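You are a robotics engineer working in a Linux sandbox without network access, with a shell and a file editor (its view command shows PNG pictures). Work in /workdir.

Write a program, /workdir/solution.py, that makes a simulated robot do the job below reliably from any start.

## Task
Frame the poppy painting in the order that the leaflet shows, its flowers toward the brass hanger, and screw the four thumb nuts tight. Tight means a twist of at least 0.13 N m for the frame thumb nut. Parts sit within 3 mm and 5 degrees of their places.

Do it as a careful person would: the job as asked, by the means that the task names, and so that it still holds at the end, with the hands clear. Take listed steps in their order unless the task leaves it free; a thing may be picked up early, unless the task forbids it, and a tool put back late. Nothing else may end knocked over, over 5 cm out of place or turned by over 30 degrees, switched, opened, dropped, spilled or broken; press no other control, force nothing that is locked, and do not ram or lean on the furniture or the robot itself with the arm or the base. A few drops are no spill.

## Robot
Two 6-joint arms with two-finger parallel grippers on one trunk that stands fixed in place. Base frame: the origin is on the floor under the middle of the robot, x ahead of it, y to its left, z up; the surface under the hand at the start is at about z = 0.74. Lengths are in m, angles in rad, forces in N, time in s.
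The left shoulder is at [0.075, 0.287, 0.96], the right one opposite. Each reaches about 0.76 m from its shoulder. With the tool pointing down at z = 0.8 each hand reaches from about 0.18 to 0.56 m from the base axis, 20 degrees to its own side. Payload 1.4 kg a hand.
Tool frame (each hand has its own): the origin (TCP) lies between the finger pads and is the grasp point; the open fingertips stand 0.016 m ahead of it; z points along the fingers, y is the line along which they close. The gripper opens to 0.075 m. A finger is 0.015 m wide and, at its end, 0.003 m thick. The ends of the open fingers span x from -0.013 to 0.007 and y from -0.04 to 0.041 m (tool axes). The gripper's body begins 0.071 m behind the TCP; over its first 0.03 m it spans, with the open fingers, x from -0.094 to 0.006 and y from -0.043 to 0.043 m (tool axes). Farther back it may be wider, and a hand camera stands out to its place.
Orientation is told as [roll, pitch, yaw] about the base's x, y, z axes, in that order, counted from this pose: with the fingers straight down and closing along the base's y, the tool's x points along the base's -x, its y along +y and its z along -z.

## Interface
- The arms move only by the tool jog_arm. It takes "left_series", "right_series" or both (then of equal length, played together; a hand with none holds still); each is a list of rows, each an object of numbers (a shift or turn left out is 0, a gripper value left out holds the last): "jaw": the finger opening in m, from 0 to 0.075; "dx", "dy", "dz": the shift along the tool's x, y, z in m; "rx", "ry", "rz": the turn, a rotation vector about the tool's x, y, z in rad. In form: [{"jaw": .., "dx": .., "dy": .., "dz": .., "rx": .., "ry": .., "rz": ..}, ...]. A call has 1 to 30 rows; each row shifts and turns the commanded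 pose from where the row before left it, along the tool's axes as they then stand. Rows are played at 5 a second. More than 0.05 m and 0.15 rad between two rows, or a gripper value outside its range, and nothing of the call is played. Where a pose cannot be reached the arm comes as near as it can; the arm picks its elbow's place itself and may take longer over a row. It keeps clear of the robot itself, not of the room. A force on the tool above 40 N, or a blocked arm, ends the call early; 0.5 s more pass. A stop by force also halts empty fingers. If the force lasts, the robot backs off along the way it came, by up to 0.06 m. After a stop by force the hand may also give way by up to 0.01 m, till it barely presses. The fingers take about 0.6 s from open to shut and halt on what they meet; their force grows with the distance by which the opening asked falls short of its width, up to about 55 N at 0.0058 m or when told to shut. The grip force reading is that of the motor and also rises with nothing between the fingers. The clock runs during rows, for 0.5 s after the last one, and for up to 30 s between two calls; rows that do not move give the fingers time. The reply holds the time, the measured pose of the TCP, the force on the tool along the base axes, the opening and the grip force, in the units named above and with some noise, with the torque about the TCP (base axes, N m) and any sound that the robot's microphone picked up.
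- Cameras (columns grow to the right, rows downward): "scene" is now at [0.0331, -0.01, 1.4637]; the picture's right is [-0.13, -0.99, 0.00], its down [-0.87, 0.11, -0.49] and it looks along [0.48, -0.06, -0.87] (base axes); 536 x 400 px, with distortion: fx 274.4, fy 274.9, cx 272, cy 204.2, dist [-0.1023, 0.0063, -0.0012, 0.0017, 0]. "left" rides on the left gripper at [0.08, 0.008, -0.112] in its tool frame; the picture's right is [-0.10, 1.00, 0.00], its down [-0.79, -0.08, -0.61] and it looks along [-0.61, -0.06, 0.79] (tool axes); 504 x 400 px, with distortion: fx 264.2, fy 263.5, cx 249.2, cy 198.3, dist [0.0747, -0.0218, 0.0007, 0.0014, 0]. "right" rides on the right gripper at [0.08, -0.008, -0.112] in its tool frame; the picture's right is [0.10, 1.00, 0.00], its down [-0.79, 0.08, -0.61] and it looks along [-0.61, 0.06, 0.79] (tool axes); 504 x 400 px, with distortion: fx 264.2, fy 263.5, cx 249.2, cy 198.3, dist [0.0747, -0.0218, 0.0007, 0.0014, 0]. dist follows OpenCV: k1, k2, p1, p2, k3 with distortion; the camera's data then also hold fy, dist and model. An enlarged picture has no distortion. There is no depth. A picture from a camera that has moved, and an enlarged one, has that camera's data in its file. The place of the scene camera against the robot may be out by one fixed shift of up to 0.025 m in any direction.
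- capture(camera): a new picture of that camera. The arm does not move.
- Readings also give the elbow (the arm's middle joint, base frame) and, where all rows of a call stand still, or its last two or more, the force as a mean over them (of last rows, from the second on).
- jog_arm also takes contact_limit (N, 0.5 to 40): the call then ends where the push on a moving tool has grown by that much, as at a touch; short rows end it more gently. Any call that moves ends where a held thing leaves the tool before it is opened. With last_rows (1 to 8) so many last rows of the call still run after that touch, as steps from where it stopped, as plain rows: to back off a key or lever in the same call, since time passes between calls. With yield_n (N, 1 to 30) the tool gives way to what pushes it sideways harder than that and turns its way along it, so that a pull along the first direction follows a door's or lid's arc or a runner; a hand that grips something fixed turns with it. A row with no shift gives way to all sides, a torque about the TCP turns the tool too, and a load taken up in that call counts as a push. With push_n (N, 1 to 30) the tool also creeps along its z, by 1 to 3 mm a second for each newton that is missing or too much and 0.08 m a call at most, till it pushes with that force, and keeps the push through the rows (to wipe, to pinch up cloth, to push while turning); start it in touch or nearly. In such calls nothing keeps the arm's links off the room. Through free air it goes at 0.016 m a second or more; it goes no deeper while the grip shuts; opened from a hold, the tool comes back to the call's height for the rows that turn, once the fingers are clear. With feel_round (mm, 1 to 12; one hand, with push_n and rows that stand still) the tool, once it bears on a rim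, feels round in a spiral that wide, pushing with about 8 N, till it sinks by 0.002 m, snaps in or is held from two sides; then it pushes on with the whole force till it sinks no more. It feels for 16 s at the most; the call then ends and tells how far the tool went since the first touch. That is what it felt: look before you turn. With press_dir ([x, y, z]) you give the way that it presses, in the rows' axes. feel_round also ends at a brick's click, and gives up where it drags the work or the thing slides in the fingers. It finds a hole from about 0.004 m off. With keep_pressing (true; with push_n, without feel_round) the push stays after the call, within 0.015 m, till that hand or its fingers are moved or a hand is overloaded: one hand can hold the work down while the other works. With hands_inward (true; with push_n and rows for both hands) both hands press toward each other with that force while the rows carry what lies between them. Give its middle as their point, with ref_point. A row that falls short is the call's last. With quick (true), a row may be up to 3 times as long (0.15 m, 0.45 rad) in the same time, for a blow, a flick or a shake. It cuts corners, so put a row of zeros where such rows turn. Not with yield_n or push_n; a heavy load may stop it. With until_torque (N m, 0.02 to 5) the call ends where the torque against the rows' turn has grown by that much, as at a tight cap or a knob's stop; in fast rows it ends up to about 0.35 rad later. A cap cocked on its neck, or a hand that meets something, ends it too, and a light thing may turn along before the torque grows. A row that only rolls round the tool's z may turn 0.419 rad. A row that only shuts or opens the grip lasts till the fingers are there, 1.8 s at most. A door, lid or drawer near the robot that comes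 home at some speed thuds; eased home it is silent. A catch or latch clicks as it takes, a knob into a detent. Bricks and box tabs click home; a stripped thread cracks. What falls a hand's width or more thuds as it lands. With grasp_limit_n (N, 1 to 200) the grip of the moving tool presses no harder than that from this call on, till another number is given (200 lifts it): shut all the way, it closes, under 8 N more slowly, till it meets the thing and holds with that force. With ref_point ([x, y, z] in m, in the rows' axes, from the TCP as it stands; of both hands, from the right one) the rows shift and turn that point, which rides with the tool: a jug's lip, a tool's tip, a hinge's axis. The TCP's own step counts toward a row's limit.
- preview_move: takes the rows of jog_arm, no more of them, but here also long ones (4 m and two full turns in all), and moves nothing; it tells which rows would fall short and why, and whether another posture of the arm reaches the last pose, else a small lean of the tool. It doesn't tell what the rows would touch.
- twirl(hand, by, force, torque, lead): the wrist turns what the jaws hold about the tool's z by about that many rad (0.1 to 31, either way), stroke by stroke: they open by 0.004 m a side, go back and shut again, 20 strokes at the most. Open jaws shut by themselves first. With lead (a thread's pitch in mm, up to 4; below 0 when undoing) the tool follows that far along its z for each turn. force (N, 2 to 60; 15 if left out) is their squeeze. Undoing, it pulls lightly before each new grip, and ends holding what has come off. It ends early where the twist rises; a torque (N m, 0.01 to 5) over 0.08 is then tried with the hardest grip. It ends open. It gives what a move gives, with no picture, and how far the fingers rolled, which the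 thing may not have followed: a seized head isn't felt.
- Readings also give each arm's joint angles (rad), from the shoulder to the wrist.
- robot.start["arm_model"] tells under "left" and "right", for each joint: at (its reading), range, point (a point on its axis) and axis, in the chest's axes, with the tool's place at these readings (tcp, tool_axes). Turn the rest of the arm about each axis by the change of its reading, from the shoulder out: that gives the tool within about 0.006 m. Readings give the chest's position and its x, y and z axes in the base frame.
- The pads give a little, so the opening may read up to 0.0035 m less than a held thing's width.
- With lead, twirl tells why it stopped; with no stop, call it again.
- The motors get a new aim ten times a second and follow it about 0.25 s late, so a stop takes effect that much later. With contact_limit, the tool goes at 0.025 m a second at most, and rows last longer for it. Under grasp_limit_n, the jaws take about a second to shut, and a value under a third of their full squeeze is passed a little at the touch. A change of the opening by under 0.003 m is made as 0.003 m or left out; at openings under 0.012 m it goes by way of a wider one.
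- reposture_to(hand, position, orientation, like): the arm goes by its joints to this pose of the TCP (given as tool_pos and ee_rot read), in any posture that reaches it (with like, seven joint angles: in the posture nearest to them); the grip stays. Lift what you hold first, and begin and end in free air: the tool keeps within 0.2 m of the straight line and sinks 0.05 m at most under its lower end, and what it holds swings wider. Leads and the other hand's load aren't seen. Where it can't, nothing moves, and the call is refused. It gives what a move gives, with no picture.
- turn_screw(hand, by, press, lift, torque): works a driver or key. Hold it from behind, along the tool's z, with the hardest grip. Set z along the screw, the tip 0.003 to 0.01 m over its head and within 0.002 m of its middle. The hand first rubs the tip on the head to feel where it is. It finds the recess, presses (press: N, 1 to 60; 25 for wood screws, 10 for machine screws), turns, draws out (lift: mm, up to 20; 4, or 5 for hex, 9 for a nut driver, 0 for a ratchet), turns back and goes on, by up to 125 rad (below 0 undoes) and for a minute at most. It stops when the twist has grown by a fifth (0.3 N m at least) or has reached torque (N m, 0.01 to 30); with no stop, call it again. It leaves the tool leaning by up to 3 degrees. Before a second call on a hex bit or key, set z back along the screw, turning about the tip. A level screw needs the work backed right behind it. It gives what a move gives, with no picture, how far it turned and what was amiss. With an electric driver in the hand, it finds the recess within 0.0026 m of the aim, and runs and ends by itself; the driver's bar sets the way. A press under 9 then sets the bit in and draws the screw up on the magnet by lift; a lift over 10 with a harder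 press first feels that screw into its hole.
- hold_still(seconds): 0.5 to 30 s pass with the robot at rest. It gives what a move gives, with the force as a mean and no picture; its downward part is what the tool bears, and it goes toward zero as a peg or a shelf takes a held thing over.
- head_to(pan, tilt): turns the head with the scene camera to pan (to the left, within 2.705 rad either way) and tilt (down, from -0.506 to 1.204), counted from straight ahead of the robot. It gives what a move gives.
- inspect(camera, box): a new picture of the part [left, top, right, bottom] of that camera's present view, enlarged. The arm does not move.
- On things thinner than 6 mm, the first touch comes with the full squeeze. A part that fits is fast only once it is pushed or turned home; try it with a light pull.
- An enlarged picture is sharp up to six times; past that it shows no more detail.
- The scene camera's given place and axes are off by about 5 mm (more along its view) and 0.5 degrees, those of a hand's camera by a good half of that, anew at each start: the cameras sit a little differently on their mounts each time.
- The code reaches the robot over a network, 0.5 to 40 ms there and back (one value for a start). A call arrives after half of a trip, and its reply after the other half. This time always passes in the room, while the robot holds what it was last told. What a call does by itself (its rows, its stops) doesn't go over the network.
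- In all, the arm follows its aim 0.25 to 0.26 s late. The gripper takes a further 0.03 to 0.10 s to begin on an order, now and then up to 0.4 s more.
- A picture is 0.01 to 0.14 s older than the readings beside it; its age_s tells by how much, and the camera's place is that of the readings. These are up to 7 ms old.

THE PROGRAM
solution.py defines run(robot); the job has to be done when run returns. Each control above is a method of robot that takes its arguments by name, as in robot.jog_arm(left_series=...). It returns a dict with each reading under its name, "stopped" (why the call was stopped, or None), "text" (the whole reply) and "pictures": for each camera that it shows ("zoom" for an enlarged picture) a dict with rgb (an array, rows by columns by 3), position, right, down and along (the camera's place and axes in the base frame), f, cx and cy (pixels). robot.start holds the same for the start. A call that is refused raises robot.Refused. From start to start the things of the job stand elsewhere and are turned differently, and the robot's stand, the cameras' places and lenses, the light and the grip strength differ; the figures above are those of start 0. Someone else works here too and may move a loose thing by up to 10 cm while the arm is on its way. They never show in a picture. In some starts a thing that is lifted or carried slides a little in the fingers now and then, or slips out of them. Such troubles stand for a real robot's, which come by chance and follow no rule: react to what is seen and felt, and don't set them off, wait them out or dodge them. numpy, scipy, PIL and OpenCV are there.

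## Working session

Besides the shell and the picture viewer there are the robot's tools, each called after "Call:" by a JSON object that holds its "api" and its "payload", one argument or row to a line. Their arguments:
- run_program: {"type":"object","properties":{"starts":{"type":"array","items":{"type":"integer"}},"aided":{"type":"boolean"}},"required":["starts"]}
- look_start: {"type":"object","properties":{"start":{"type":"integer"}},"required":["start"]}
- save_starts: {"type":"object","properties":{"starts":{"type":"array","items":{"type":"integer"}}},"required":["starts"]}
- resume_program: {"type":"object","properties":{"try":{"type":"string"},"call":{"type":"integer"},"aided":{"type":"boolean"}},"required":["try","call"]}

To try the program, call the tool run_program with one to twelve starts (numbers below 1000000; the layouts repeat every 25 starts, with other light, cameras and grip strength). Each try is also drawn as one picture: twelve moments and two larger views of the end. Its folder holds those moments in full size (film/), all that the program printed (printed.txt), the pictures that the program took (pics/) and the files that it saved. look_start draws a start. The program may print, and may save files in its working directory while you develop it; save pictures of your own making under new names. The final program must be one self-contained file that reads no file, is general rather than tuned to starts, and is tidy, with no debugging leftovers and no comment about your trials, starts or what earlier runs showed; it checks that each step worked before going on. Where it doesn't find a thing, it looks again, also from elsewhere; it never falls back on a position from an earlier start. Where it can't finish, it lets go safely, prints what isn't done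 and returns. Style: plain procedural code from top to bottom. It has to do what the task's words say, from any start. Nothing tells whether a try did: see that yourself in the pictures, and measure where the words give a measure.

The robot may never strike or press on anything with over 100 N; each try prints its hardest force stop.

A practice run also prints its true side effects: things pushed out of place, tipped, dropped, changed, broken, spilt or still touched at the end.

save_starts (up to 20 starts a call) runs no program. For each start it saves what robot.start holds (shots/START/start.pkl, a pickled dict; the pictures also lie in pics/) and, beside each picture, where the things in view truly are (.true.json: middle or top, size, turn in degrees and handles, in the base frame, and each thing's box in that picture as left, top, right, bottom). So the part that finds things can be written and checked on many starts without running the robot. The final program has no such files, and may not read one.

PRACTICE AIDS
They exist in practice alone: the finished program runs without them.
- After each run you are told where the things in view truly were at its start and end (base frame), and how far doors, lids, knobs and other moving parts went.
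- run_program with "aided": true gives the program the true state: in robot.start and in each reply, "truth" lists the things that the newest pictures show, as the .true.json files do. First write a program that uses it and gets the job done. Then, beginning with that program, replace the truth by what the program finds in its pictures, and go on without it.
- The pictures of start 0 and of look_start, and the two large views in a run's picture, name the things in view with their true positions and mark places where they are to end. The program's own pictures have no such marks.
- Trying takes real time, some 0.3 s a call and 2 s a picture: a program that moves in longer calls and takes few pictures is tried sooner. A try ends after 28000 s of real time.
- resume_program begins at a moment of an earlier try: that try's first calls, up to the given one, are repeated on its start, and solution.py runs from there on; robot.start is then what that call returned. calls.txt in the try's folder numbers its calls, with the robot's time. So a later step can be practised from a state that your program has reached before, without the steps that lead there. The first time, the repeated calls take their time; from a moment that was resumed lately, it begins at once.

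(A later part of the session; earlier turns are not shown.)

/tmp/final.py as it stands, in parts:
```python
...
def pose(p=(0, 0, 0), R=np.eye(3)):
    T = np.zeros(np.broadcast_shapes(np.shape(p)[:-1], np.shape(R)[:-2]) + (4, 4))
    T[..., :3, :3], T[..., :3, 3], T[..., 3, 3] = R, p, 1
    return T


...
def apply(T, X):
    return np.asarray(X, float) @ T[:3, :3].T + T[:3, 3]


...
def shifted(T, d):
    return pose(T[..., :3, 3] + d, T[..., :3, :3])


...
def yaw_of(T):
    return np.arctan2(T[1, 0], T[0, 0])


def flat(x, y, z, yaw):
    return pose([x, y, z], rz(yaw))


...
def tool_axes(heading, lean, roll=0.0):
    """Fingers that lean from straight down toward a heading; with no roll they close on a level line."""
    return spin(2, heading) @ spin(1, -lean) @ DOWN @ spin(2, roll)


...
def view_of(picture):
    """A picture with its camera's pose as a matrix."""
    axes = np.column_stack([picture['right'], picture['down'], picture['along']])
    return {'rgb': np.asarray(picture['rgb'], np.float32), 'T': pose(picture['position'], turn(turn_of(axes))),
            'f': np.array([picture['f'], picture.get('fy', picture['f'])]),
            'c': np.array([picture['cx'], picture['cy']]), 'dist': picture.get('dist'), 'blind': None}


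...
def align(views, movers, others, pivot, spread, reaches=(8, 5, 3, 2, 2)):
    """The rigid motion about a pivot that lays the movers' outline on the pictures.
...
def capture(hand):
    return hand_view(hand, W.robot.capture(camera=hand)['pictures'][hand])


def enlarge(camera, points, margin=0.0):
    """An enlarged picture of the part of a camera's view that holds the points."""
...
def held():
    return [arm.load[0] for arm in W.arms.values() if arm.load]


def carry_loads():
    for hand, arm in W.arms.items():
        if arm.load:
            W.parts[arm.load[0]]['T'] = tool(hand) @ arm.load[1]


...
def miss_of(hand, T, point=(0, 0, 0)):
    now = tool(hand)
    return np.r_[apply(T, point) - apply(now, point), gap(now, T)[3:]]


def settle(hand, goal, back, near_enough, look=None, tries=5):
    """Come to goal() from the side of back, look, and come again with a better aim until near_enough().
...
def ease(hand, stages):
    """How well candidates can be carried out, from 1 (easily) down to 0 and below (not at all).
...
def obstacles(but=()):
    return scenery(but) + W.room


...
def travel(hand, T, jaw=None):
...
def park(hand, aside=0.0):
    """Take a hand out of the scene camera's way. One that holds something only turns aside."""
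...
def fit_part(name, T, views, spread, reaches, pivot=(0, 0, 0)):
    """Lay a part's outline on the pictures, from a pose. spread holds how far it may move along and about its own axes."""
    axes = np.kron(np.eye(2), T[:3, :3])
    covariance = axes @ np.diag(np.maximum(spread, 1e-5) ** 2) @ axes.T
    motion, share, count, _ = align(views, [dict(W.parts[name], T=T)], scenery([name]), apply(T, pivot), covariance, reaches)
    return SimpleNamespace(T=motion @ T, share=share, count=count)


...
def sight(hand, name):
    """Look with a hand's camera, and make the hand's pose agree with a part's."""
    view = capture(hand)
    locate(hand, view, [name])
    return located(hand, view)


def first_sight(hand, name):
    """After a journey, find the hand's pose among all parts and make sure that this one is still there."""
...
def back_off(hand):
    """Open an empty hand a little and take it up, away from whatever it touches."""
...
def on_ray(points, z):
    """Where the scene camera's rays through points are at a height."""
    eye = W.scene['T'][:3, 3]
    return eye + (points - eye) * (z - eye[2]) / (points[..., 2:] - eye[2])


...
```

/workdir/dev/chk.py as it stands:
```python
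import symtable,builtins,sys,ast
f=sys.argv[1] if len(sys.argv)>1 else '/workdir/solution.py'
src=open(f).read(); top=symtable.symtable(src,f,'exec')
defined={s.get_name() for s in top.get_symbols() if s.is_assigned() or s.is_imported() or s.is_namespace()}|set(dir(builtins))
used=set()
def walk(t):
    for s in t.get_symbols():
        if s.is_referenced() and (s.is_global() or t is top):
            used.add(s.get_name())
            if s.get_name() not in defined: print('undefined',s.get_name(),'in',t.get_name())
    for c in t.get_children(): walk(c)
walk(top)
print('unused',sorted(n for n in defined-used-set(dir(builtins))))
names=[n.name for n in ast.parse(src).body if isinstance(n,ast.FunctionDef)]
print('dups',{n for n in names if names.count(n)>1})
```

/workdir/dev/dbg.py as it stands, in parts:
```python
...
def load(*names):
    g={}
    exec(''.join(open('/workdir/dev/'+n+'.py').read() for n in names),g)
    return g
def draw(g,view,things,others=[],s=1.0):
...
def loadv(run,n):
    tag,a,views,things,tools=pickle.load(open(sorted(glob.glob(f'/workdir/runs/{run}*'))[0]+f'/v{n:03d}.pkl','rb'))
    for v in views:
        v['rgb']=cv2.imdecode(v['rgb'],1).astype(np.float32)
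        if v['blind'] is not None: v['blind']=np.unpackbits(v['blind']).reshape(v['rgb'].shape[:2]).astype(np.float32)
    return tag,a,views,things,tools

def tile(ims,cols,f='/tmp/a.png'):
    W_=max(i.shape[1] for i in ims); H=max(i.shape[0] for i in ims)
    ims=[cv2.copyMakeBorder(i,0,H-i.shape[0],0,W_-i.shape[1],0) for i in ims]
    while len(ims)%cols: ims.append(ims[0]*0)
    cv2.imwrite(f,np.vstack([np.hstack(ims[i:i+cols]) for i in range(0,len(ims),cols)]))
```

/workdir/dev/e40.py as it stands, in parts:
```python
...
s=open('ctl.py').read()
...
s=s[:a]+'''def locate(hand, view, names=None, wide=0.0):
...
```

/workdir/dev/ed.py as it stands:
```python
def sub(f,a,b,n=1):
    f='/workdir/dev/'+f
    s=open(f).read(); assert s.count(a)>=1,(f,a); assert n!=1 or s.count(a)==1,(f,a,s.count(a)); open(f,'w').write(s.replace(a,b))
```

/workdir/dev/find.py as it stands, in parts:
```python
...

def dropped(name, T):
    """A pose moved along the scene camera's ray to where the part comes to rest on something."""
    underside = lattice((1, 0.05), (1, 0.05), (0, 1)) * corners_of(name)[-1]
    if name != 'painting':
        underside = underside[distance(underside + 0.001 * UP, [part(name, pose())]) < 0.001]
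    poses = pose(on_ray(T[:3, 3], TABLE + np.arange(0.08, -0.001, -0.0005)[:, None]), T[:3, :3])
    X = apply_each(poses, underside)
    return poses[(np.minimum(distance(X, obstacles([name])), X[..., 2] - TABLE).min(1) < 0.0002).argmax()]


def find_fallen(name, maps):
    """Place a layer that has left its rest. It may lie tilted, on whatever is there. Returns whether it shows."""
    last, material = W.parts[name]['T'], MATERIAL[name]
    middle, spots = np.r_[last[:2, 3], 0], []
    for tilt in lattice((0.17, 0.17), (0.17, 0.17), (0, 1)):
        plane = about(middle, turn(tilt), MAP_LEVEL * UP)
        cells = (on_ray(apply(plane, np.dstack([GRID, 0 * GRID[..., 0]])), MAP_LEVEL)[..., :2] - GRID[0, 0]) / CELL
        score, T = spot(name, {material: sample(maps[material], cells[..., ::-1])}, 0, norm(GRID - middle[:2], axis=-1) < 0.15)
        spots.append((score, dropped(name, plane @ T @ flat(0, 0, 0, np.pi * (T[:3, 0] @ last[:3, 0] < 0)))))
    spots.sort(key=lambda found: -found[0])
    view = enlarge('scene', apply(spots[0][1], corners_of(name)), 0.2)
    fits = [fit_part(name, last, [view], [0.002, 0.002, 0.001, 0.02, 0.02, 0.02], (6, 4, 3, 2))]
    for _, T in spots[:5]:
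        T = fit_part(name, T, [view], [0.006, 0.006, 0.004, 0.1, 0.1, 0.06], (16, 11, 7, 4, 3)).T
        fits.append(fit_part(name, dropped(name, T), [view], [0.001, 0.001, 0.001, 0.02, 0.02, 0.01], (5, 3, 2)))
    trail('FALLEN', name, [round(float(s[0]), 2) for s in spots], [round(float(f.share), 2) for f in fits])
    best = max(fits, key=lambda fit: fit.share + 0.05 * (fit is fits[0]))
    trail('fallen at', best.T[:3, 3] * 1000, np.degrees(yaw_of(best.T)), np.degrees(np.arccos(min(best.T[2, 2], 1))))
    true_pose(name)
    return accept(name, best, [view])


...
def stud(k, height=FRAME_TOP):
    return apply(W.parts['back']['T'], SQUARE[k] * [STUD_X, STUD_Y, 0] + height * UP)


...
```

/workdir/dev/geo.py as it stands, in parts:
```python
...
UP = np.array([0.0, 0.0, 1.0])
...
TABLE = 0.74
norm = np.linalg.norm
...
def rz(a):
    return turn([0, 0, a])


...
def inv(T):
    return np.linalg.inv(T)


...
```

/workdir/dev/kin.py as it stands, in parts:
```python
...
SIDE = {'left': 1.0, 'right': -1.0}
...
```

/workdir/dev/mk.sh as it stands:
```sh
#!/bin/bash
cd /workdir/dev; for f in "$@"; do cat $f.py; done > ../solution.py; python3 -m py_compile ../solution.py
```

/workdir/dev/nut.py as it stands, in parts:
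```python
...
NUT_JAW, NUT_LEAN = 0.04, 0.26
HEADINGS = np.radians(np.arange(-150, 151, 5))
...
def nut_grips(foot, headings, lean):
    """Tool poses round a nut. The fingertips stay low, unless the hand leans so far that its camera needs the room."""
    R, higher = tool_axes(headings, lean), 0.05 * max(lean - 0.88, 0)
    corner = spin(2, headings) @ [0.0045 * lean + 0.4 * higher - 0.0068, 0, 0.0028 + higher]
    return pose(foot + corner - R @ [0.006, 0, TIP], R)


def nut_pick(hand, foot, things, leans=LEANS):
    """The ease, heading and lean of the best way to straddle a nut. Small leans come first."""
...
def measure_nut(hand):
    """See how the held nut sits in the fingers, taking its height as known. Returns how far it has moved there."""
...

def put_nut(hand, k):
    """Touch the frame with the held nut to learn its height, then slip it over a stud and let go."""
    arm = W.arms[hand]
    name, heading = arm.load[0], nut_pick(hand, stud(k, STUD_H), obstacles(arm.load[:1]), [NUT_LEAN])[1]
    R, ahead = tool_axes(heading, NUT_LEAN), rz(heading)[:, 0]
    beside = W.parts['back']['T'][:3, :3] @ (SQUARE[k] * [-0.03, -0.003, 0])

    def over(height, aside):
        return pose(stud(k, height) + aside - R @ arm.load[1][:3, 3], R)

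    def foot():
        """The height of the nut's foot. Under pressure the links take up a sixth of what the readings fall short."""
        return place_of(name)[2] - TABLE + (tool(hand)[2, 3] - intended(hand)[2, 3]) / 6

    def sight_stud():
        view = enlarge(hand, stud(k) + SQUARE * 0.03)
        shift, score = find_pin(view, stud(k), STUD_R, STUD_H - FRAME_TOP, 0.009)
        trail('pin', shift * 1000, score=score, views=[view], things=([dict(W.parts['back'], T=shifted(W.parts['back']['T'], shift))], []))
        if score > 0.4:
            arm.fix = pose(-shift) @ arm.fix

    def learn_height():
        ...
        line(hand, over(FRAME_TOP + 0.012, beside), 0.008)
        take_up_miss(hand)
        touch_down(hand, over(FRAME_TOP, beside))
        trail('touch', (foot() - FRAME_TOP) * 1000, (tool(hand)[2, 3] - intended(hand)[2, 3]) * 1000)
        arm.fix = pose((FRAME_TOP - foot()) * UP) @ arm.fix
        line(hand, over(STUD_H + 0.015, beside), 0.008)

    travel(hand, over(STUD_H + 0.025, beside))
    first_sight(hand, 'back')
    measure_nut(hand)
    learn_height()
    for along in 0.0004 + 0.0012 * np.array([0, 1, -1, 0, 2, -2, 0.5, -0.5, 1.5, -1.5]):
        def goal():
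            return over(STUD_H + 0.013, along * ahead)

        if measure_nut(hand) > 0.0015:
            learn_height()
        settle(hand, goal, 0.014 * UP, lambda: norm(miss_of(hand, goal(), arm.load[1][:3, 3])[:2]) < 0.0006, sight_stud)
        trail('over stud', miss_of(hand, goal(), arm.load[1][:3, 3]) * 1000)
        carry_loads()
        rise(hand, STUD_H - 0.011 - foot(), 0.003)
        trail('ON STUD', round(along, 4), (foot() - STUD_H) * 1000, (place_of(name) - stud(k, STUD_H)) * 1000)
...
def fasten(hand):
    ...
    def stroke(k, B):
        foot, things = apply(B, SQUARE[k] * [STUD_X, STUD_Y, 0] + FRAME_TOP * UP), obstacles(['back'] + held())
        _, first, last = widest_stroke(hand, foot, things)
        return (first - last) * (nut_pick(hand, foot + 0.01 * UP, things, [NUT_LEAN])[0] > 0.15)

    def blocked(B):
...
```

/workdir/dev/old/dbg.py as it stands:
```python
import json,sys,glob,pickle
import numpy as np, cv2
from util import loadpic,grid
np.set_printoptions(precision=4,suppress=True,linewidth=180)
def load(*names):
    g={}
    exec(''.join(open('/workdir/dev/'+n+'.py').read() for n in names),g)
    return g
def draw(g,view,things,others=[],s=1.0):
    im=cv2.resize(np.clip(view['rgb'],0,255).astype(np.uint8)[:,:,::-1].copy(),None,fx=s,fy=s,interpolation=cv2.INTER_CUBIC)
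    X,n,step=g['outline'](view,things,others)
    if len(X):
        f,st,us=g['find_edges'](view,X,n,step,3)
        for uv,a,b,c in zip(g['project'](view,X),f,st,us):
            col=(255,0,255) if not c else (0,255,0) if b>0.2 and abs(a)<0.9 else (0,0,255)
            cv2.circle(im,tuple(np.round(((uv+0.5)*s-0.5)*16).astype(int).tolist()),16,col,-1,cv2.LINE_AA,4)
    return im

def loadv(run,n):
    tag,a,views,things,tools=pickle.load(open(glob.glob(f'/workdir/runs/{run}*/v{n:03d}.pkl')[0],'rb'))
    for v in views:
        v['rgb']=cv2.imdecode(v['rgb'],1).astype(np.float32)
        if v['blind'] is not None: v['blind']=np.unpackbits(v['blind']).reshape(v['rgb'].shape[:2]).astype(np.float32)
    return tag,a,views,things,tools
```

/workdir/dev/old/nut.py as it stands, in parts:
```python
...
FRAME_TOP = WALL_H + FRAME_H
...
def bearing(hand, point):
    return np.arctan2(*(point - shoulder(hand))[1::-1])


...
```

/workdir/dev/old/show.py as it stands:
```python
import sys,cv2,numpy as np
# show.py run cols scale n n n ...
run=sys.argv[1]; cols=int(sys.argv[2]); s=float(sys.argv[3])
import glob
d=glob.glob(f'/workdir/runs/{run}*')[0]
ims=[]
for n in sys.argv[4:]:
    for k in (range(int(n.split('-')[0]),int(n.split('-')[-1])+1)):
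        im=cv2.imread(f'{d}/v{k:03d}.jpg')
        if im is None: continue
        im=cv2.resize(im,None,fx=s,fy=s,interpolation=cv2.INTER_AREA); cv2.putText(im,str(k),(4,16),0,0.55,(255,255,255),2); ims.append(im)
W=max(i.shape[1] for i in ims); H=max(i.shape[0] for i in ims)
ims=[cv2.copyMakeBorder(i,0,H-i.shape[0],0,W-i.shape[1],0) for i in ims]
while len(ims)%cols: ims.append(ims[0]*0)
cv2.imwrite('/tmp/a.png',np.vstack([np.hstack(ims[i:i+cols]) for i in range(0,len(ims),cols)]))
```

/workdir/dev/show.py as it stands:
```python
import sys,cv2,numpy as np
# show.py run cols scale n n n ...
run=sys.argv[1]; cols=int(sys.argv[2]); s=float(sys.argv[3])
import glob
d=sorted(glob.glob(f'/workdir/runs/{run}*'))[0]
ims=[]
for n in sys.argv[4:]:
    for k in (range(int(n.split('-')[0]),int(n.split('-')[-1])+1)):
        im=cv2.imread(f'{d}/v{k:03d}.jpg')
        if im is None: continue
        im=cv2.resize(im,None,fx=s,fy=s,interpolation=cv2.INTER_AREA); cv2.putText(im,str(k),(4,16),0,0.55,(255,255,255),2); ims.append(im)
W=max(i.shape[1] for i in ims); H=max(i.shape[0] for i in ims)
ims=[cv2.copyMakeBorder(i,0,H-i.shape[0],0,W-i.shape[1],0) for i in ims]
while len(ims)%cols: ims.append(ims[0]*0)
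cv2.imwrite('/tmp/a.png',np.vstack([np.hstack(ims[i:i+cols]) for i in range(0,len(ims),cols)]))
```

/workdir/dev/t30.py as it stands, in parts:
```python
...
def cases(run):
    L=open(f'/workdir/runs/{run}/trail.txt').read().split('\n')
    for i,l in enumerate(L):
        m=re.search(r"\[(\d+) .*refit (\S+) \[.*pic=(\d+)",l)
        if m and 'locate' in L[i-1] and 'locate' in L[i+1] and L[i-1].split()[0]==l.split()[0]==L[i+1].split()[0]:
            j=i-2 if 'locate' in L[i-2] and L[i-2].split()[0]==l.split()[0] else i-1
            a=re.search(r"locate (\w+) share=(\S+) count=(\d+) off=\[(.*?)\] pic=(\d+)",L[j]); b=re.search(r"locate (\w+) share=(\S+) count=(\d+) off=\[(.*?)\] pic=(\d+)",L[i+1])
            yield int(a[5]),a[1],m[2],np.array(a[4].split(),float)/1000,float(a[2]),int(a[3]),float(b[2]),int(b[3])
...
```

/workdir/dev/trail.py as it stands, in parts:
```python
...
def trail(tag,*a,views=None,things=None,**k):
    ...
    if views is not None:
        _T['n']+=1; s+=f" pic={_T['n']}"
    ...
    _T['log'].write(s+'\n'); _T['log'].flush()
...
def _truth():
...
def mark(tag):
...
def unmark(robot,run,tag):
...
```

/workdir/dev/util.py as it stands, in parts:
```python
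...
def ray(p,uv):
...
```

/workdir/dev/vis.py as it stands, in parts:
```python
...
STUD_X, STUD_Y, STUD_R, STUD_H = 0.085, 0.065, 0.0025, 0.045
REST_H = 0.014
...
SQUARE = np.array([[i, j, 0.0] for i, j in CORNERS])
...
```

```bash
cd /workdir/dev; cat t40.py; cd ../runs; grep -H -A2 "FALLEN" 0[34]*/trail.txt | sed 's/\/trail.txt//' | grep -v "^--" | cut -c1-210 | awk 'NR<60'; grep -H -A4 "FALLEN" 0[34]*/trail.txt | grep "refit" | sed 's/\/trail.txt//' | cut -c1-150
```

```text
from dbg import *
g=load('geo','kin','vis'); globals().update(g)
run='040_start107'
tag,a,views,things,tools=loadv(run,266); back=things[0]
ims=[]
for n in (266,267,268,269,270):
    tag,a,views,th,tools=loadv(run,n); v=views[0]
    ims.append(draw(g,v,back)); T=tools['right'][0]; print(n,T[:3,3]*1000,inverse('right',T))
print(apply(back[0]['T'],SQUARE*[STUD_X,STUD_Y,0])*1000)
tile(ims,3)
039_start100:[117 223s 188r] FALLEN cream [0.72, 0.67, 0.48, 0.47, 0.44, 0.32, 0.28, 0.28, 0.24] [0.15, 0.62, 0.62, 0.62, 0.35, 0.33] 
039_start100-[117 223s 188r] fallen at [494.03 -78.96 775.33] -103.40529431797434 11.13369273582916 
039_start100-[118 223s 189r] TRUE cream [0.49, -0.082, 0.776] yaw 76.0 tilt 12 [0.763, 0.789] in back [30.1 -2.9 36. ] back (array([495., -52.]), -94.0) 
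040_start104:[96 156s 226r] FALLEN red [0.84, 0.83, 0.77, 0.73, 0.71, 0.67, 0.61, 0.57, 0.55] [0.12, 0.54, 0.53, 0.5, 0.55, 0.55] 
040_start104-[96 156s 226r] fallen at [515.1  127.49 776.92] 88.35753963696664 7.360609472281303 
040_start104-[97 156s 227r] TRUE red [0.526, 0.125, 0.759] yaw -90.0 tilt 5 [0.751, 0.767] in back [ 5.  0. 19.] back (array([526., 130.]), -90.0) 
040_start104:[111 189s 270r] FALLEN red [0.84, 0.83, 0.77, 0.73, 0.7, 0.66, 0.6, 0.57, 0.53] [0.53, 0.53, 0.53, 0.52, 0.53, 0.55] 
040_start104-[111 189s 270r] fallen at [515.18 127.59 776.47] 88.15577921993557 8.095553644716924 
040_start104-[112 189s 271r] TRUE red [0.526, 0.125, 0.759] yaw -90.0 tilt 5 [0.751, 0.767] in back [ 5.  0. 19.] back (array([526., 130.]), -90.0) 
040_start104:[126 222s 314r] FALLEN red [0.84, 0.83, 0.77, 0.73, 0.7, 0.66, 0.6, 0.57, 0.53] [0.55, 0.54, 0.52, 0.52, 0.54, 0.55] 
040_start104-[126 222s 314r] fallen at [515.58 127.62 776.17] 87.87164531667867 7.99229056419334 
040_start104-[127 222s 315r] TRUE red [0.526, 0.125, 0.759] yaw -90.0 tilt 5 [0.751, 0.767] in back [ 5.  0. 19.] back (array([526., 130.]), -90.0) 
040_start104:[141 254s 354r] FALLEN red [0.84, 0.83, 0.77, 0.73, 0.71, 0.66, 0.6, 0.57, 0.53] [0.55, 0.55, 0.54, 0.54, 0.55, 0.57] 
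040_start104-[141 254s 354r] fallen at [515.83 127.68 775.87] 87.86376996611499 7.926876905721478 
040_start104-[142 254s 356r] TRUE red [0.526, 0.125, 0.759] yaw -90.0 tilt 5 [0.751, 0.767] in back [ 5.  0. 19.] back (array([526., 130.]), -90.0) 
040_start106:[61 94s 153r] FALLEN painting [0.84, 0.79, 0.75, 0.72, 0.71, 0.69, 0.65, 0.63, 0.62] [0.44, 0.98, 0.98, 0.98, 0.98, 0.98] 
040_start106-[61 94s 153r] fallen at [ 597.4  -264.76  755.33] -91.69374594425194 1.1828538864189542 
040_start106-[62 94s 154r] TRUE painting [0.601, -0.26, 0.755] yaw -92.0 tilt 0 [0.754, 0.757] in back [204.7  28.6  15. ] back (array([576., -55.]), -91.0) 
040_start113:[59 92s 145r] FALLEN painting [0.84, 0.8, 0.77, 0.74, 0.72, 0.71, 0.64, 0.63, 0.62] [0.42, 0.95, 0.95, 0.95, 0.95, 0.95] 
040_start113-[59 92s 145r] fallen at [ 503.33 -258.05  755.68] -88.26767260283613 1.1077283172088388 
040_start113-[60 92s 146r] TRUE painting [0.498, -0.25, 0.755] yaw -89.0 tilt 0 [0.754, 0.757] in back [218.   10.2  15. ] back (array([484., -32.]), -89.0) 
040_start114:[158 284s 412r] FALLEN gilt [0.77, 0.69, 0.68, 0.57, 0.53, 0.53, 0.46, 0.41, 0.38] [0.42, 0.75, 0.76, 0.63, 0.75, 0.39] 
040_start114-[158 284s 412r] fallen at [494.08 -55.19 762.75] 87.42823281736513 0.6045110210639899 
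040_start114-[159 284s 413r] TRUE gilt [0.505, -0.048, 0.758] yaw -92.0 tilt 0 [0.757, 0.76] in back [ 0.4  0.  18. ] back (array([505., -48.]), -92.0) 
040_start117:[108 182s 252r] FALLEN red [0.87, 0.83, 0.81, 0.81, 0.8, 0.8, 0.77, 0.77, 0.71] [0.0, 1.0, 1.0, 1.0, 1.0, 1.0] 
040_start117-[108 182s 252r] fallen at [298.13 187.31 754.95] 83.18502719772451 0.5346102060915812 
040_start117-[109 182s 253r] TRUE red [0.298, 0.184, 0.755] yaw -97.0 tilt 0 [0.754, 0.757] in back [ -71.6 -203.7   15. ] back (array([486.,  78.]), -100.0) 
039_start100-[118 223s 189r] refit cream [  -2.67  -19.22  -45.86  -47.38   43.15 -102.45] share=0.6193 count=301 pic=5
040_start104-[97 156s 227r] refit red [ -13.55   -6.07   -0.3   -49.58 -100.16    0.76] share=0.554 count=272 pic=57
040_start104-[112 189s 271r] refit red [  0.08   0.1   -0.45 -12.63   2.81  -3.83] share=0.5336 count=262 pic=74
040_start104-[127 222s 315r] refit red [ 0.41  0.03 -0.29  1.56 -0.99 -4.83] share=0.5479 count=269 pic=91
040_start104-[142 254s 356r] refit red [ 0.25  0.05 -0.31  0.78 -1.2   0.02] share=0.5519 count=271 pic=108
040_start106-[62 94s 154r] refit painting [  8.51  -0.39   1.33  10.8  -17.6   -9.62] share=0.981 count=206 pic=32
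040_start113-[60 92s 146r] refit painting [ 15.97   1.24   1.68   7.77 -17.7    0.25] share=0.9474 count=180 pic=32
040_start114-[159 284s 413r] refit gilt [ -12.65    3.32    1.25   -1.67 -109.89   -4.17] share=0.7605 count=343 pic=106
040_start117-[109 182s 253r] refit red [ -4.26  -1.42 -33.12   4.43  -3.76   7.88] share=0.9972 count=351 pic=66
```

```bash
cd /workdir/dev; cat > t42.py <<'E'
from dbg import *
import time
g=load('geo','kin','vis','ctl','plan','act','find'); globals().update(g)
W=g['W']
L=[('040_start104',57,'red',[5,0,19],5),('040_start114',106,'gilt',[.4,0,18],0),('040_start117',66,'red',[-71.6,-203.7,15],0),('039_start100',5,'cream',[30.1,-2.9,36],12),('040_start106',32,'painting',[204.7,28.6,15],0)]
ims=[]
for run,n,name,true,tilt in L:
    tag,a,views,(mov,oth),tools=loadv(run,n); v=views[0]
    W.parts={f'{t["kind"]} {i}' if t['kind'] in('rest','nut') else t['kind']:t for i,t in enumerate(oth)}; W.parts[name]=mov[0]; W.room=[]; W.scene=v
    B=W.parts['back']['T']; T0=mov[0]['T']
    def rep(tag,f):
        c=apply(inv(B)@f.T,[0,0,0.0015])*1000
        print(f'  {tag} c={c.round(1)} tilt={np.degrees(np.arccos(min(f.T[2,2],1))):.1f} share={f.share:.2f} n={f.count}')
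    print(run,name,'true',true,tilt)
    eye=v['T'][:3,3]; ray=(T0[:3,3]-eye)/norm(T0[:3,3]-eye)
    for dz in (0,-0.02,0.015):
        T=pose(on_ray(T0[:3,3],T0[2,3]+dz),T0[:3,:3])
        cov=np.diag(np.array([0.003]*3+[0.06,0.06,0.03])**2); cov[:3,:3]+=np.outer(ray,ray)*0.03**2
        t=time.time()
        m,share,count,C=align([v],[dict(mov[0],T=T)],oth,T[:3,3],cov,(12,8,5,3,2,2))
        rep(f'free{dz} {time.time()-t:.1f}s sd={np.sqrt(ray@C[:3,:3]@ray)*1000:.1f}',SimpleNamespace(T=m@T,share=share,count=count))
    ims.append(draw(g,v,[dict(mov[0],T=m@T)],oth))
tile(ims,3)
E
python3 t42.py
```

```text
040_start104 red true [5, 0, 19] 5
  free0 0.1s sd=2.0 c=[ 4.9 -0.3 18.5] tilt=4.7 share=0.78 n=330
  free-0.02 0.1s sd=1.9 c=[ 4.8  0.1 18.1] tilt=4.5 share=0.84 n=325
  free0.015 0.1s sd=1.9 c=[ 4.8  0.2 18. ] tilt=4.6 share=0.82 n=341
040_start114 gilt true [0.4, 0, 18] 0
  free0 0.1s sd=4.0 c=[ 0.8  1.6 16.3] tilt=0.5 share=0.97 n=66
  free-0.02 0.0s sd=30.1 c=[0.4 9.3 4.2] tilt=0.6 share=0.00 n=0
  free0.015 0.1s sd=1.3 c=[ 0.8  2.1 14.8] tilt=0.4 share=0.85 n=273
040_start117 red true [-71.6, -203.7, 15] 0
  free0 0.1s sd=1.3 c=[ -68.5 -205.2   17.6] tilt=0.5 share=0.99 n=349
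  free-0.02 0.0s sd=30.1 c=[ -75.9 -198.4   -3.5] tilt=0.5 share=0.00 n=0
  free0.015 0.1s sd=1.3 c=[ -68.5 -205.2   17.7] tilt=0.5 share=0.99 n=349
039_start100 cream true [30.1, -2.9, 36] 12
  free0 0.1s sd=1.1 c=[30.6 -4.7 35.7] tilt=11.1 share=0.60 n=294
  free-0.02 0.1s sd=1.1 c=[30.6 -4.7 35.7] tilt=11.1 share=0.61 n=295
  free0.015 0.1s sd=1.1 c=[30.6 -4.7 35.8] tilt=11.1 share=0.60 n=294
040_start106 painting true [204.7, 28.6, 15] 0
  free0 0.1s sd=2.0 c=[204.4  27.9  16.2] tilt=1.2 share=0.98 n=206
  free-0.02 0.1s sd=2.0 c=[204.5  28.   16.2] tilt=1.2 share=0.98 n=206
  free0.015 0.1s sd=2.0 c=[204.4  27.8  16.3] tilt=1.2 share=0.98 n=206
```

View /tmp/a.png

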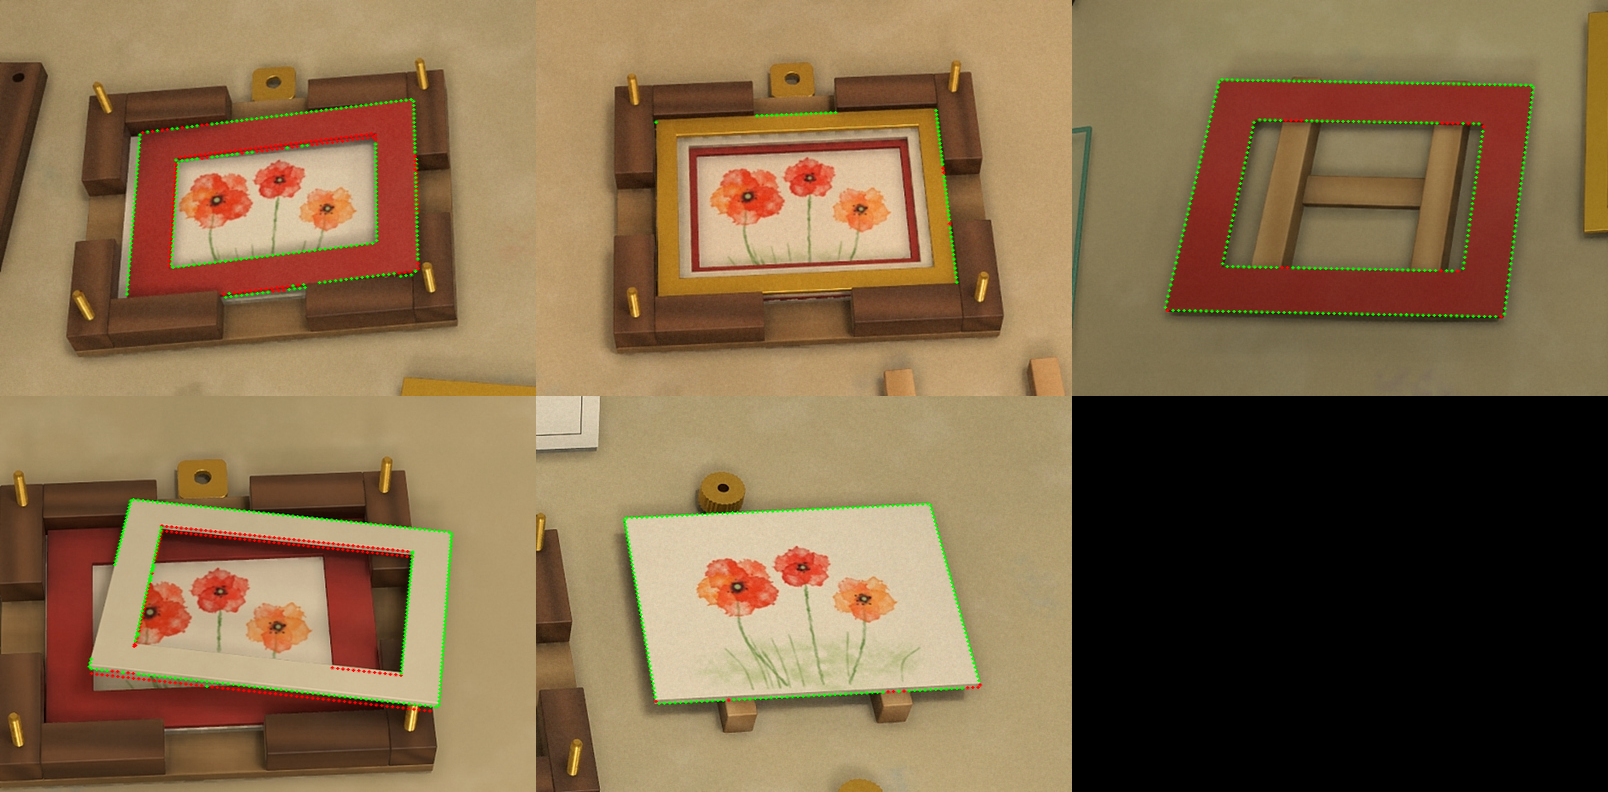

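```bash
cd /workdir/dev; cp *.py bak/ 2>/dev/null; cat > e42.py <<'E'
from ed import sub
def cut(f,a,b,new):
    f='/workdir/dev/'+f; s=open(f).read(); i=s.index(a); j=s.index(b,i); open(f,'w').write(s[:i]+new+s[j:])
cut('find.py','def dropped(','def find_fallen','')
sub('find.py',"""        spots.append((score, dropped(name, plane @ T @ flat(0, 0, 0, np.pi * (T[:3, 0] @ last[:3, 0] < 0)))))
""","""        T = plane @ T @ flat(0, 0, 0, np.pi * (T[:3, 0] @ last[:3, 0] < 0))
        spots.append((score, pose(on_ray(T[:3, 3], TABLE + 0.028), T[:3, :3])))
""")
sub('find.py',"""        T = fit_part(name, T, [view], [0.006, 0.006, 0.004, 0.1, 0.1, 0.06], (16, 11, 7, 4, 3)).T
        fits.append(fit_part(name, dropped(name, T), [view], [0.001, 0.001, 0.001, 0.02, 0.02, 0.01], (5, 3, 2)))
""","""        fits.append(fit_part(name, T, [view], [0.02, 0.02, 0.02, 0.1, 0.1, 0.06], (16, 11, 7, 4, 3, 2)))
""")
sub('find.py',"""    best = max(fits, key=lambda fit: fit.share + 0.05 * (fit is fits[0]))
""","""    best = max(fits, key=lambda fit: fit.share * fit.count * (1.1 if fit is fits[0] else 1))
    for z in (TABLE, TABLE + REST_H):
        if abs(best.T[2, 3] - z) < 0.0045 and best.T[2, 2] > 0.999:
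            best = fit_part(name, flat(*on_ray(best.T[:3, 3], z), yaw_of(best.T)), [view], [0.002, 0.002, 0, 0, 0, 0.02], (5, 3, 2))
""")
# stud approach
sub('nut.py','''def put_nut(hand, k):
    """Touch the frame with the held nut to learn its height, then slip it over a stud and let go."""
    arm = W.arms[hand]
    name, heading = arm.load[0], nut_pick(hand, stud(k, STUD_H), obstacles(arm.load[:1]), [NUT_LEAN])[1]
    R, ahead = tool_axes(heading, NUT_LEAN), rz(heading)[:, 0]
    beside = W.parts['back']['T'][:3, :3] @ (SQUARE[k] * [-0.03, -0.003, 0])
''','''def stud_approach(hand, k, B, things):
    """The ease of bringing a nut to a stud, the heading for it and the way from there to a spot on the frame."""
    foot = apply(B, SQUARE[k] * [STUD_X, STUD_Y, 0] + FRAME_TOP * UP)
    besides = (SQUARE[k] * [[-0.03, -0.003, 0], [-0.003, -0.03, 0]]) @ B[:3, :3].T
    headings = bearing(hand, foot) + HEADINGS
    low = nut_grips(foot, headings, NUT_LEAN)
    score = ease(hand, [(shifted(low, up * UP + aside), NUT_JAW, things) for up in (0.005, 0.045) for aside in (0, besides[:, None])])
    i, j = np.unravel_index((np.minimum(score, 0.7) - 0.1 * np.abs(HEADINGS)).argmax(), score.shape)
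    return score[i, j], headings[j], besides[i]


def put_nut(hand, k):
    """Touch the frame with the held nut to learn its height, then slip it over a stud and let go."""
    arm, scores = W.arms[hand], [0.0]
    name, (_, heading, beside) = arm.load[0], stud_approach(hand, k, W.parts['back']['T'], obstacles(['back'] + held()))
    R, ahead = tool_axes(heading, NUT_LEAN), rz(heading)[:, 0]
''')
sub('nut.py','''        if score > 0.4:
            arm.fix = pose(-shift) @ arm.fix
''','''        scores.append(score)
        if score > 0.6:
            arm.fix = pose(-shift) @ arm.fix
        else:
            sight(hand, 'back')
''')
sub('nut.py','''            return over(STUD_H + 0.013, along * ahead)

        if measure_nut(hand) > 0.0015:
            learn_height()
        settle(hand, goal, 0.014 * UP, lambda: norm(miss_of(hand, goal(), arm.load[1][:3, 3])[:2]) < 0.0006, sight_stud)
        trail('over stud', miss_of(hand, goal(), arm.load[1][:3, 3]) * 1000)
        carry_loads()
''','''            return over(STUD_H + 0.017, along * ahead)

        def miss():
            return norm(miss_of(hand, goal(), arm.load[1][:3, 3])[:2]) if scores[-1] > 0.6 else 1.0

        if measure_nut(hand) > 0.0015 or min(scores[-2:]) < 0.6 < max(scores):
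            learn_height()
        settle(hand, goal, 0.012 * UP, lambda: miss() < 0.0006, sight_stud)
        trail('over stud', miss_of(hand, goal(), arm.load[1][:3, 3]) * 1000)
        if miss() > 0.002:
            continue
        carry_loads()
''')
sub('nut.py','''        return (first - last) * (nut_pick(hand, foot + 0.01 * UP, things, [NUT_LEAN])[0] > 0.15)
''','''        return (first - last) * (stud_approach(hand, k, B, things)[0] > 0.25)
''')
E
python3 e42.py; grep -n "nut could not" -B42 ../runs/040_start114/trail.txt | grep -v "TURN\|refit" | cut -c1-180
```

```text
670-[709 1054s 1620r] spot nut [ 684. -418.] score=0.8303
672-[709 1054s 1620r] SURVEY []  pic=297
673-[709 1054s 1622r] SLIDE right 14 14 [521.87 -77.35] -12.321846681534124 
674-[709 1054s 1622r] travel right [492.15  17.39 826.93] lift=0.0 room=0.002 margin=0.4234
675-[711 1064s 1628r] locate right share=0.784 count=127 off=[ 1.19 -0.58 -0.68  0.95 -1.54 -0.31] pic=298
677-[711 1064s 1628r] locate right share=0.7901 count=128 off=[-0.02 -0.05  0.04  0.54 -0.2   0.12] pic=300
678-[713 1068s 1631r] locate right share=0.6685 count=122 off=[-3.94  1.02  2.24 -0.29 12.6   1.21] pic=301
679-[715 1072s 1633r] locate right share=0.6982 count=119 off=[-0.27 -0.28 -0.1  -2.9   4.46  1.25] pic=302
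680-[716 1073s 1634r] at grip [ 1.03  0.78  1.87  1.11  0.35 -3.86] 
681-[717 1075s 1644r] jaw 0.0275 0.027999999999999997 33.2 
682-[721 1087s 1706r] travel right [ 190. -470. 1000.] lift=0.0 room=0.002 margin=0.3096
683-[730 1094s 1713r] spot back [529.81 -80.51] -16.000000000000007 score=0.6607
685-[730 1094s 1714r] spot nut [ 684. -416.] score=0.8246
687-[730 1094s 1714r] SURVEY []  pic=305
688-[731 1094s 1715r] TRUE back [0.542, -0.06, 0.763] yaw -14.0 tilt 0 [0.74, 0.785] in back [ 0. 12. 23.] back (array([539., -72.]), -14.0) 
689-[731 1094s 1715r] NUT nut 3 [ 684. -416.  740.] (np.float64(0.6094369179900496), np.float64(-0.18379936431915198), 0.74) 
690-[731 1094s 1715r] FETCH nut 3 0.74 [ 571.5 -391.   740. ] 0.6501536816827949 
691-[731 1094s 1715r] travel right [ 673.81 -414.11  824.25] lift=0.0 room=0.002 margin=0.2057
692-[733 1102s 1719r] nut seen [ 4.1  -0.57 -1.55] clarity=1.0 pic=306
693-[735 1104s 1720r] nut seen [-1.02  0.04  1.63] clarity=0.9111 pic=307
694-[737 1106s 1721r] straddle [ 1.27  1.07  2.88 -1.67  3.36  1.6 ] 
695-[738 1109s 1724r] jaw 0.0207 0.022 20.3 
696-[739 1110s 1726r] travel right [ 561.29 -389.18  799.25] lift=0.0 room=0.002 margin=0.7161
697-[742 1116s 1734r] down 3.370169794694955 
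698-[743 1117s 1735r] down 0.1295106454863859 
699-[744 1118s 1736r] down 0.340220048684281 
700-[746 1122s 1738r] NUT nut 3 [ 571.5 -391.   740. ] (np.float64(1.0), np.float64(-0.1760659651793826), 0.38) 
701-[746 1122s 1738r] FETCH nut 3 0.38 [ 571.5 -391.   740. ] 0.6501536816827949 
702-[746 1122s 1738r] travel right [ 565.84 -389.99  825.63] lift=0.0 room=0.002 margin=0.38
703-[748 1124s 1739r] nut seen [ 4.59 -1.32 -1.78] clarity=1.0 pic=308
704-[750 1126s 1741r] nut seen [-0.45 -0.61  0.95] clarity=0.9944 pic=309
705-[752 1127s 1742r] nut seen [-0.13  0.36 -0.27] clarity=1.0 pic=310
706-[753 1128s 1743r] straddle [-0.18  0.86  0.83 -3.47  1.33  0.04] 
707-[754 1130s 1745r] jaw 0.0197 0.022 21.0 
708-[755 1132s 1746r] travel right [ 565.84 -389.99  800.63] lift=0.0 room=0.002 margin=0.4026
709-[758 1138s 1753r] down 2.9001690130834312 
710-[759 1138s 1754r] down 0.29570921169863595 
711-[760 1139s 1754r] down -0.040075980124343324 
712:[762 1142s 1756r] SETBACK a nut could not be brought near enough 
```

```bash
cd /workdir/dev; cat > e43.py <<'E'
from ed import sub
def cut(f,a,b,new):
    f='/workdir/dev/'+f; s=open(f).read(); i=s.index(a); j=s.index(b,i); open(f,'w').write(s[:i]+new+s[j:])
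sub('nut.py','''        scores.append(score)
        if score > 0.6:
            arm.fix = pose(-shift) @ arm.fix
        else:
            sight(hand, 'back')
''','''        seen.append(score > 0.6)
        if seen[-1]:
            arm.fix = pose(-shift) @ arm.fix
''')
sub('nut.py','arm, scores = W.arms[hand], [0.0]','arm, seen = W.arms[hand], [False]')
sub('nut.py','''    first_sight(hand, 'back')
    measure_nut(hand)
    learn_height()
    for along''','''    for along''')
sub('nut.py','if scores[-1] > 0.6 else 1.0','if seen[-1] else 1.0')
sub('nut.py','''        if measure_nut(hand) > 0.0015 or min(scores[-2:]) < 0.6 < max(scores):
''','''        if not seen[-1]:
            first_sight(hand, 'back')
        if measure_nut(hand) > 0.0015 or not seen[-1]:
''')
E
python3 e43.py; cat > exp30.py <<'E'

def tn():
    tr,B=_truth(); out=[t for t in tr if t['name']=='frame thumb nut']
    trail('TRUE nuts',[(t['centre'],t['yaw'],t['tilt']) for t in out]); return out
def shots(tag,hand,middle,heads=(0,),leans=(0.26,)):
    park(hand)
    W.robot.head_to(pan=-0.1,tilt=1.04); W.scene=view_of(W.robot.capture(camera='scene')['pictures']['scene']); W.scene['T']=W.scene['T']@W.scene_fix
    trail('SHOT',tag,'scene',middle*1000,views=[enlarge('scene',middle+SQUARE*0.03)]); tn()
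    for h in heads:
        for lean in leans:
            T=shifted(nut_grips(np.r_[middle[:2],TABLE],bearing(hand,middle)+h,lean),0.065*UP)
            if ease(hand,[(T[None],NUT_JAW,None)])[0]<=0: continue
            travel(hand,T,NUT_JAW)
            trail('SHOT',tag,h,lean,middle*1000,views=[enlarge(hand,middle+SQUARE*0.032)])
def run(robot):
    robot = unmark(robot, '040_start116', 'setback0')
    for h in SIDE: back_off(h)
    shots('side','right',np.array([0.452,-0.322,0.751]),(0,-1.2,-0.6,0.6,1.2),(-0.3,0.26,0.8))
    mark('shots')
E
./mk.sh geo kin vis ctl plan act find shove lay nut trail main exp30; python3 chk.py
```

```text
unused ['run']
dups {'run', 'view_of'}
```

Call:
{"api": "resume_program", "payload": {
  "try": "040_start116",
  "call": 408,
  "aided": true
}}

```text
start 116: the program ran to its end; ended at 733 s after 36 calls; force stops 0; side effects: none; picture: runs/041_start116/film.png
truly, at the start (base frame, m): frame back middle [0.508, -0.016, 0.763], turned -18.0 degrees; poppy painting middle [0.509, -0.302, 0.755], turned -97.0 degrees; red window mount middle [0.273, -0.003, 0.755], turned -90.0 degrees; cream window mount middle [0.295, -0.373, 0.755], turned -83.0 degrees; gilt slip middle [0.313, -0.182, 0.755], turned -86.0 degrees; acrylic pane middle [0.296, 0.239, 0.755], turned -84.0 degrees; walnut frame middle [0.57, 0.279, 0.746], turned 28.0 degrees; frame thumb nut middle [0.415, -0.424, 0.746], turned -48.0 degrees; frame thumb nut middle [0.413, -0.311, 0.746], turned 157.0 degrees; frame thumb nut middle [0.471, -0.515, 0.746], turned 107.0 degrees; frame thumb nut middle [0.448, -0.471, 0.746], turned 119.0 degrees; sheet rest middle [0.273, -0.003, 0.747], turned -90.0 degrees; sheet rest middle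 [0.313, -0.182, 0.747], turned -86.0 degrees; sheet rest middle [0.295, -0.373, 0.747], turned -83.0 degrees; sheet rest middle [0.509, -0.302, 0.747], turned -97.0 degrees; sheet rest middle [0.296, 0.239, 0.747], turned -84.0 degrees
truly, at the end (base frame, m): frame back middle [0.501, -0.031, 0.763], turned -94.0 degrees; poppy painting middle [0.49, -0.03, 0.749], turned -94.0 degrees; red window mount middle [0.489, -0.03, 0.752], turned -94.0 degrees; cream window mount middle [0.489, -0.03, 0.755], turned 86.0 degrees; gilt slip middle [0.489, -0.03, 0.758], turned -94.0 degrees; acrylic pane middle [0.489, -0.029, 0.761], turned -94.0 degrees; walnut frame middle [0.489, -0.03, 0.769], turned -94.0 degrees; frame thumb nut middle [0.457, -0.32, 0.75], turned -13.0 degrees; frame thumb nut middle [0.419, -0.11, 0.782], turned 165.0 degrees; frame thumb nut middle [0.471, -0.515, 0.746], turned 107.0 degrees; frame thumb nut middle [0.448, -0.471, 0.746], turned 119.0 degrees; sheet rest middle [0.505, -0.31, 0.747], turned -91.0 degrees; sheet rest middle [0.295, -0.373, 0.747], turned -83.0 degrees; sheet rest middle [0.313, -0.182, 0.747], turned -86.0 degrees; blue tin middle [0.448, -0.585, 0.749], turned 2.0 degrees; sheet rest middle [0.296, 0.238, 0.747], turned -84.0 degrees
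truly, parts that move: white box inner wall turns from 90 (shut) to 0 (open) degrees: -0 at the start, -0 to -0 on the way, -0 at the end; white box right front ear turns from 90 (shut) to 0 (open) degrees: -0 at the start, -0 to -0 on the way, -0 at the end
```

```bash
cd /workdir/dev; cat ../runs/041_start116/trail.txt | grep -v travel | cut -c1-200; python3 show.py 041_start116 4 0.62 1-16
```

```text
[415 690s 706r] SHOT side scene [ 452. -322.  751.]  pic=1
[416 690s 706r] TRUE nuts [([0.457, -0.32, 0.75], -13.0, 90), ([0.419, -0.11, 0.782], 165.0, 0), ([0.471, -0.515, 0.746], 107.0, 0), ([0.448, -0.471, 0.746], 119.0, 0)] 
[418 695s 709r] SHOT side 0 0.26 [ 452. -322.  751.]  pic=2
[420 697s 710r] SHOT side 0 0.8 [ 452. -322.  751.]  pic=3
[422 702s 713r] SHOT side -1.2 -0.3 [ 452. -322.  751.]  pic=4
[424 704s 714r] SHOT side -1.2 0.26 [ 452. -322.  751.]  pic=5
[426 706s 716r] SHOT side -1.2 0.8 [ 452. -322.  751.]  pic=6
[428 710s 718r] SHOT side -0.6 -0.3 [ 452. -322.  751.]  pic=7
[430 713s 720r] SHOT side -0.6 0.26 [ 452. -322.  751.]  pic=8
[432 715s 721r] SHOT side -0.6 0.8 [ 452. -322.  751.]  pic=9
[434 720s 724r] SHOT side 0.6 -0.3 [ 452. -322.  751.]  pic=10
[436 722s 725r] SHOT side 0.6 0.26 [ 452. -322.  751.]  pic=11
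[438 724s 727r] SHOT side 0.6 0.8 [ 452. -322.  751.]  pic=12
[440 728s 729r] SHOT side 1.2 -0.3 [ 452. -322.  751.]  pic=13
[442 730s 731r] SHOT side 1.2 0.26 [ 452. -322.  751.]  pic=14
[444 733s 733r] SHOT side 1.2 0.8 [ 452. -322.  751.]  pic=15
[444 733s 733r] MARK shots call 444 [ WARN:0@0.045] global loadsave.cpp:275 findDecoder imread_('/workdir/runs/041_start116/v016.jpg'): can't open/read file: check file path/integrity
```

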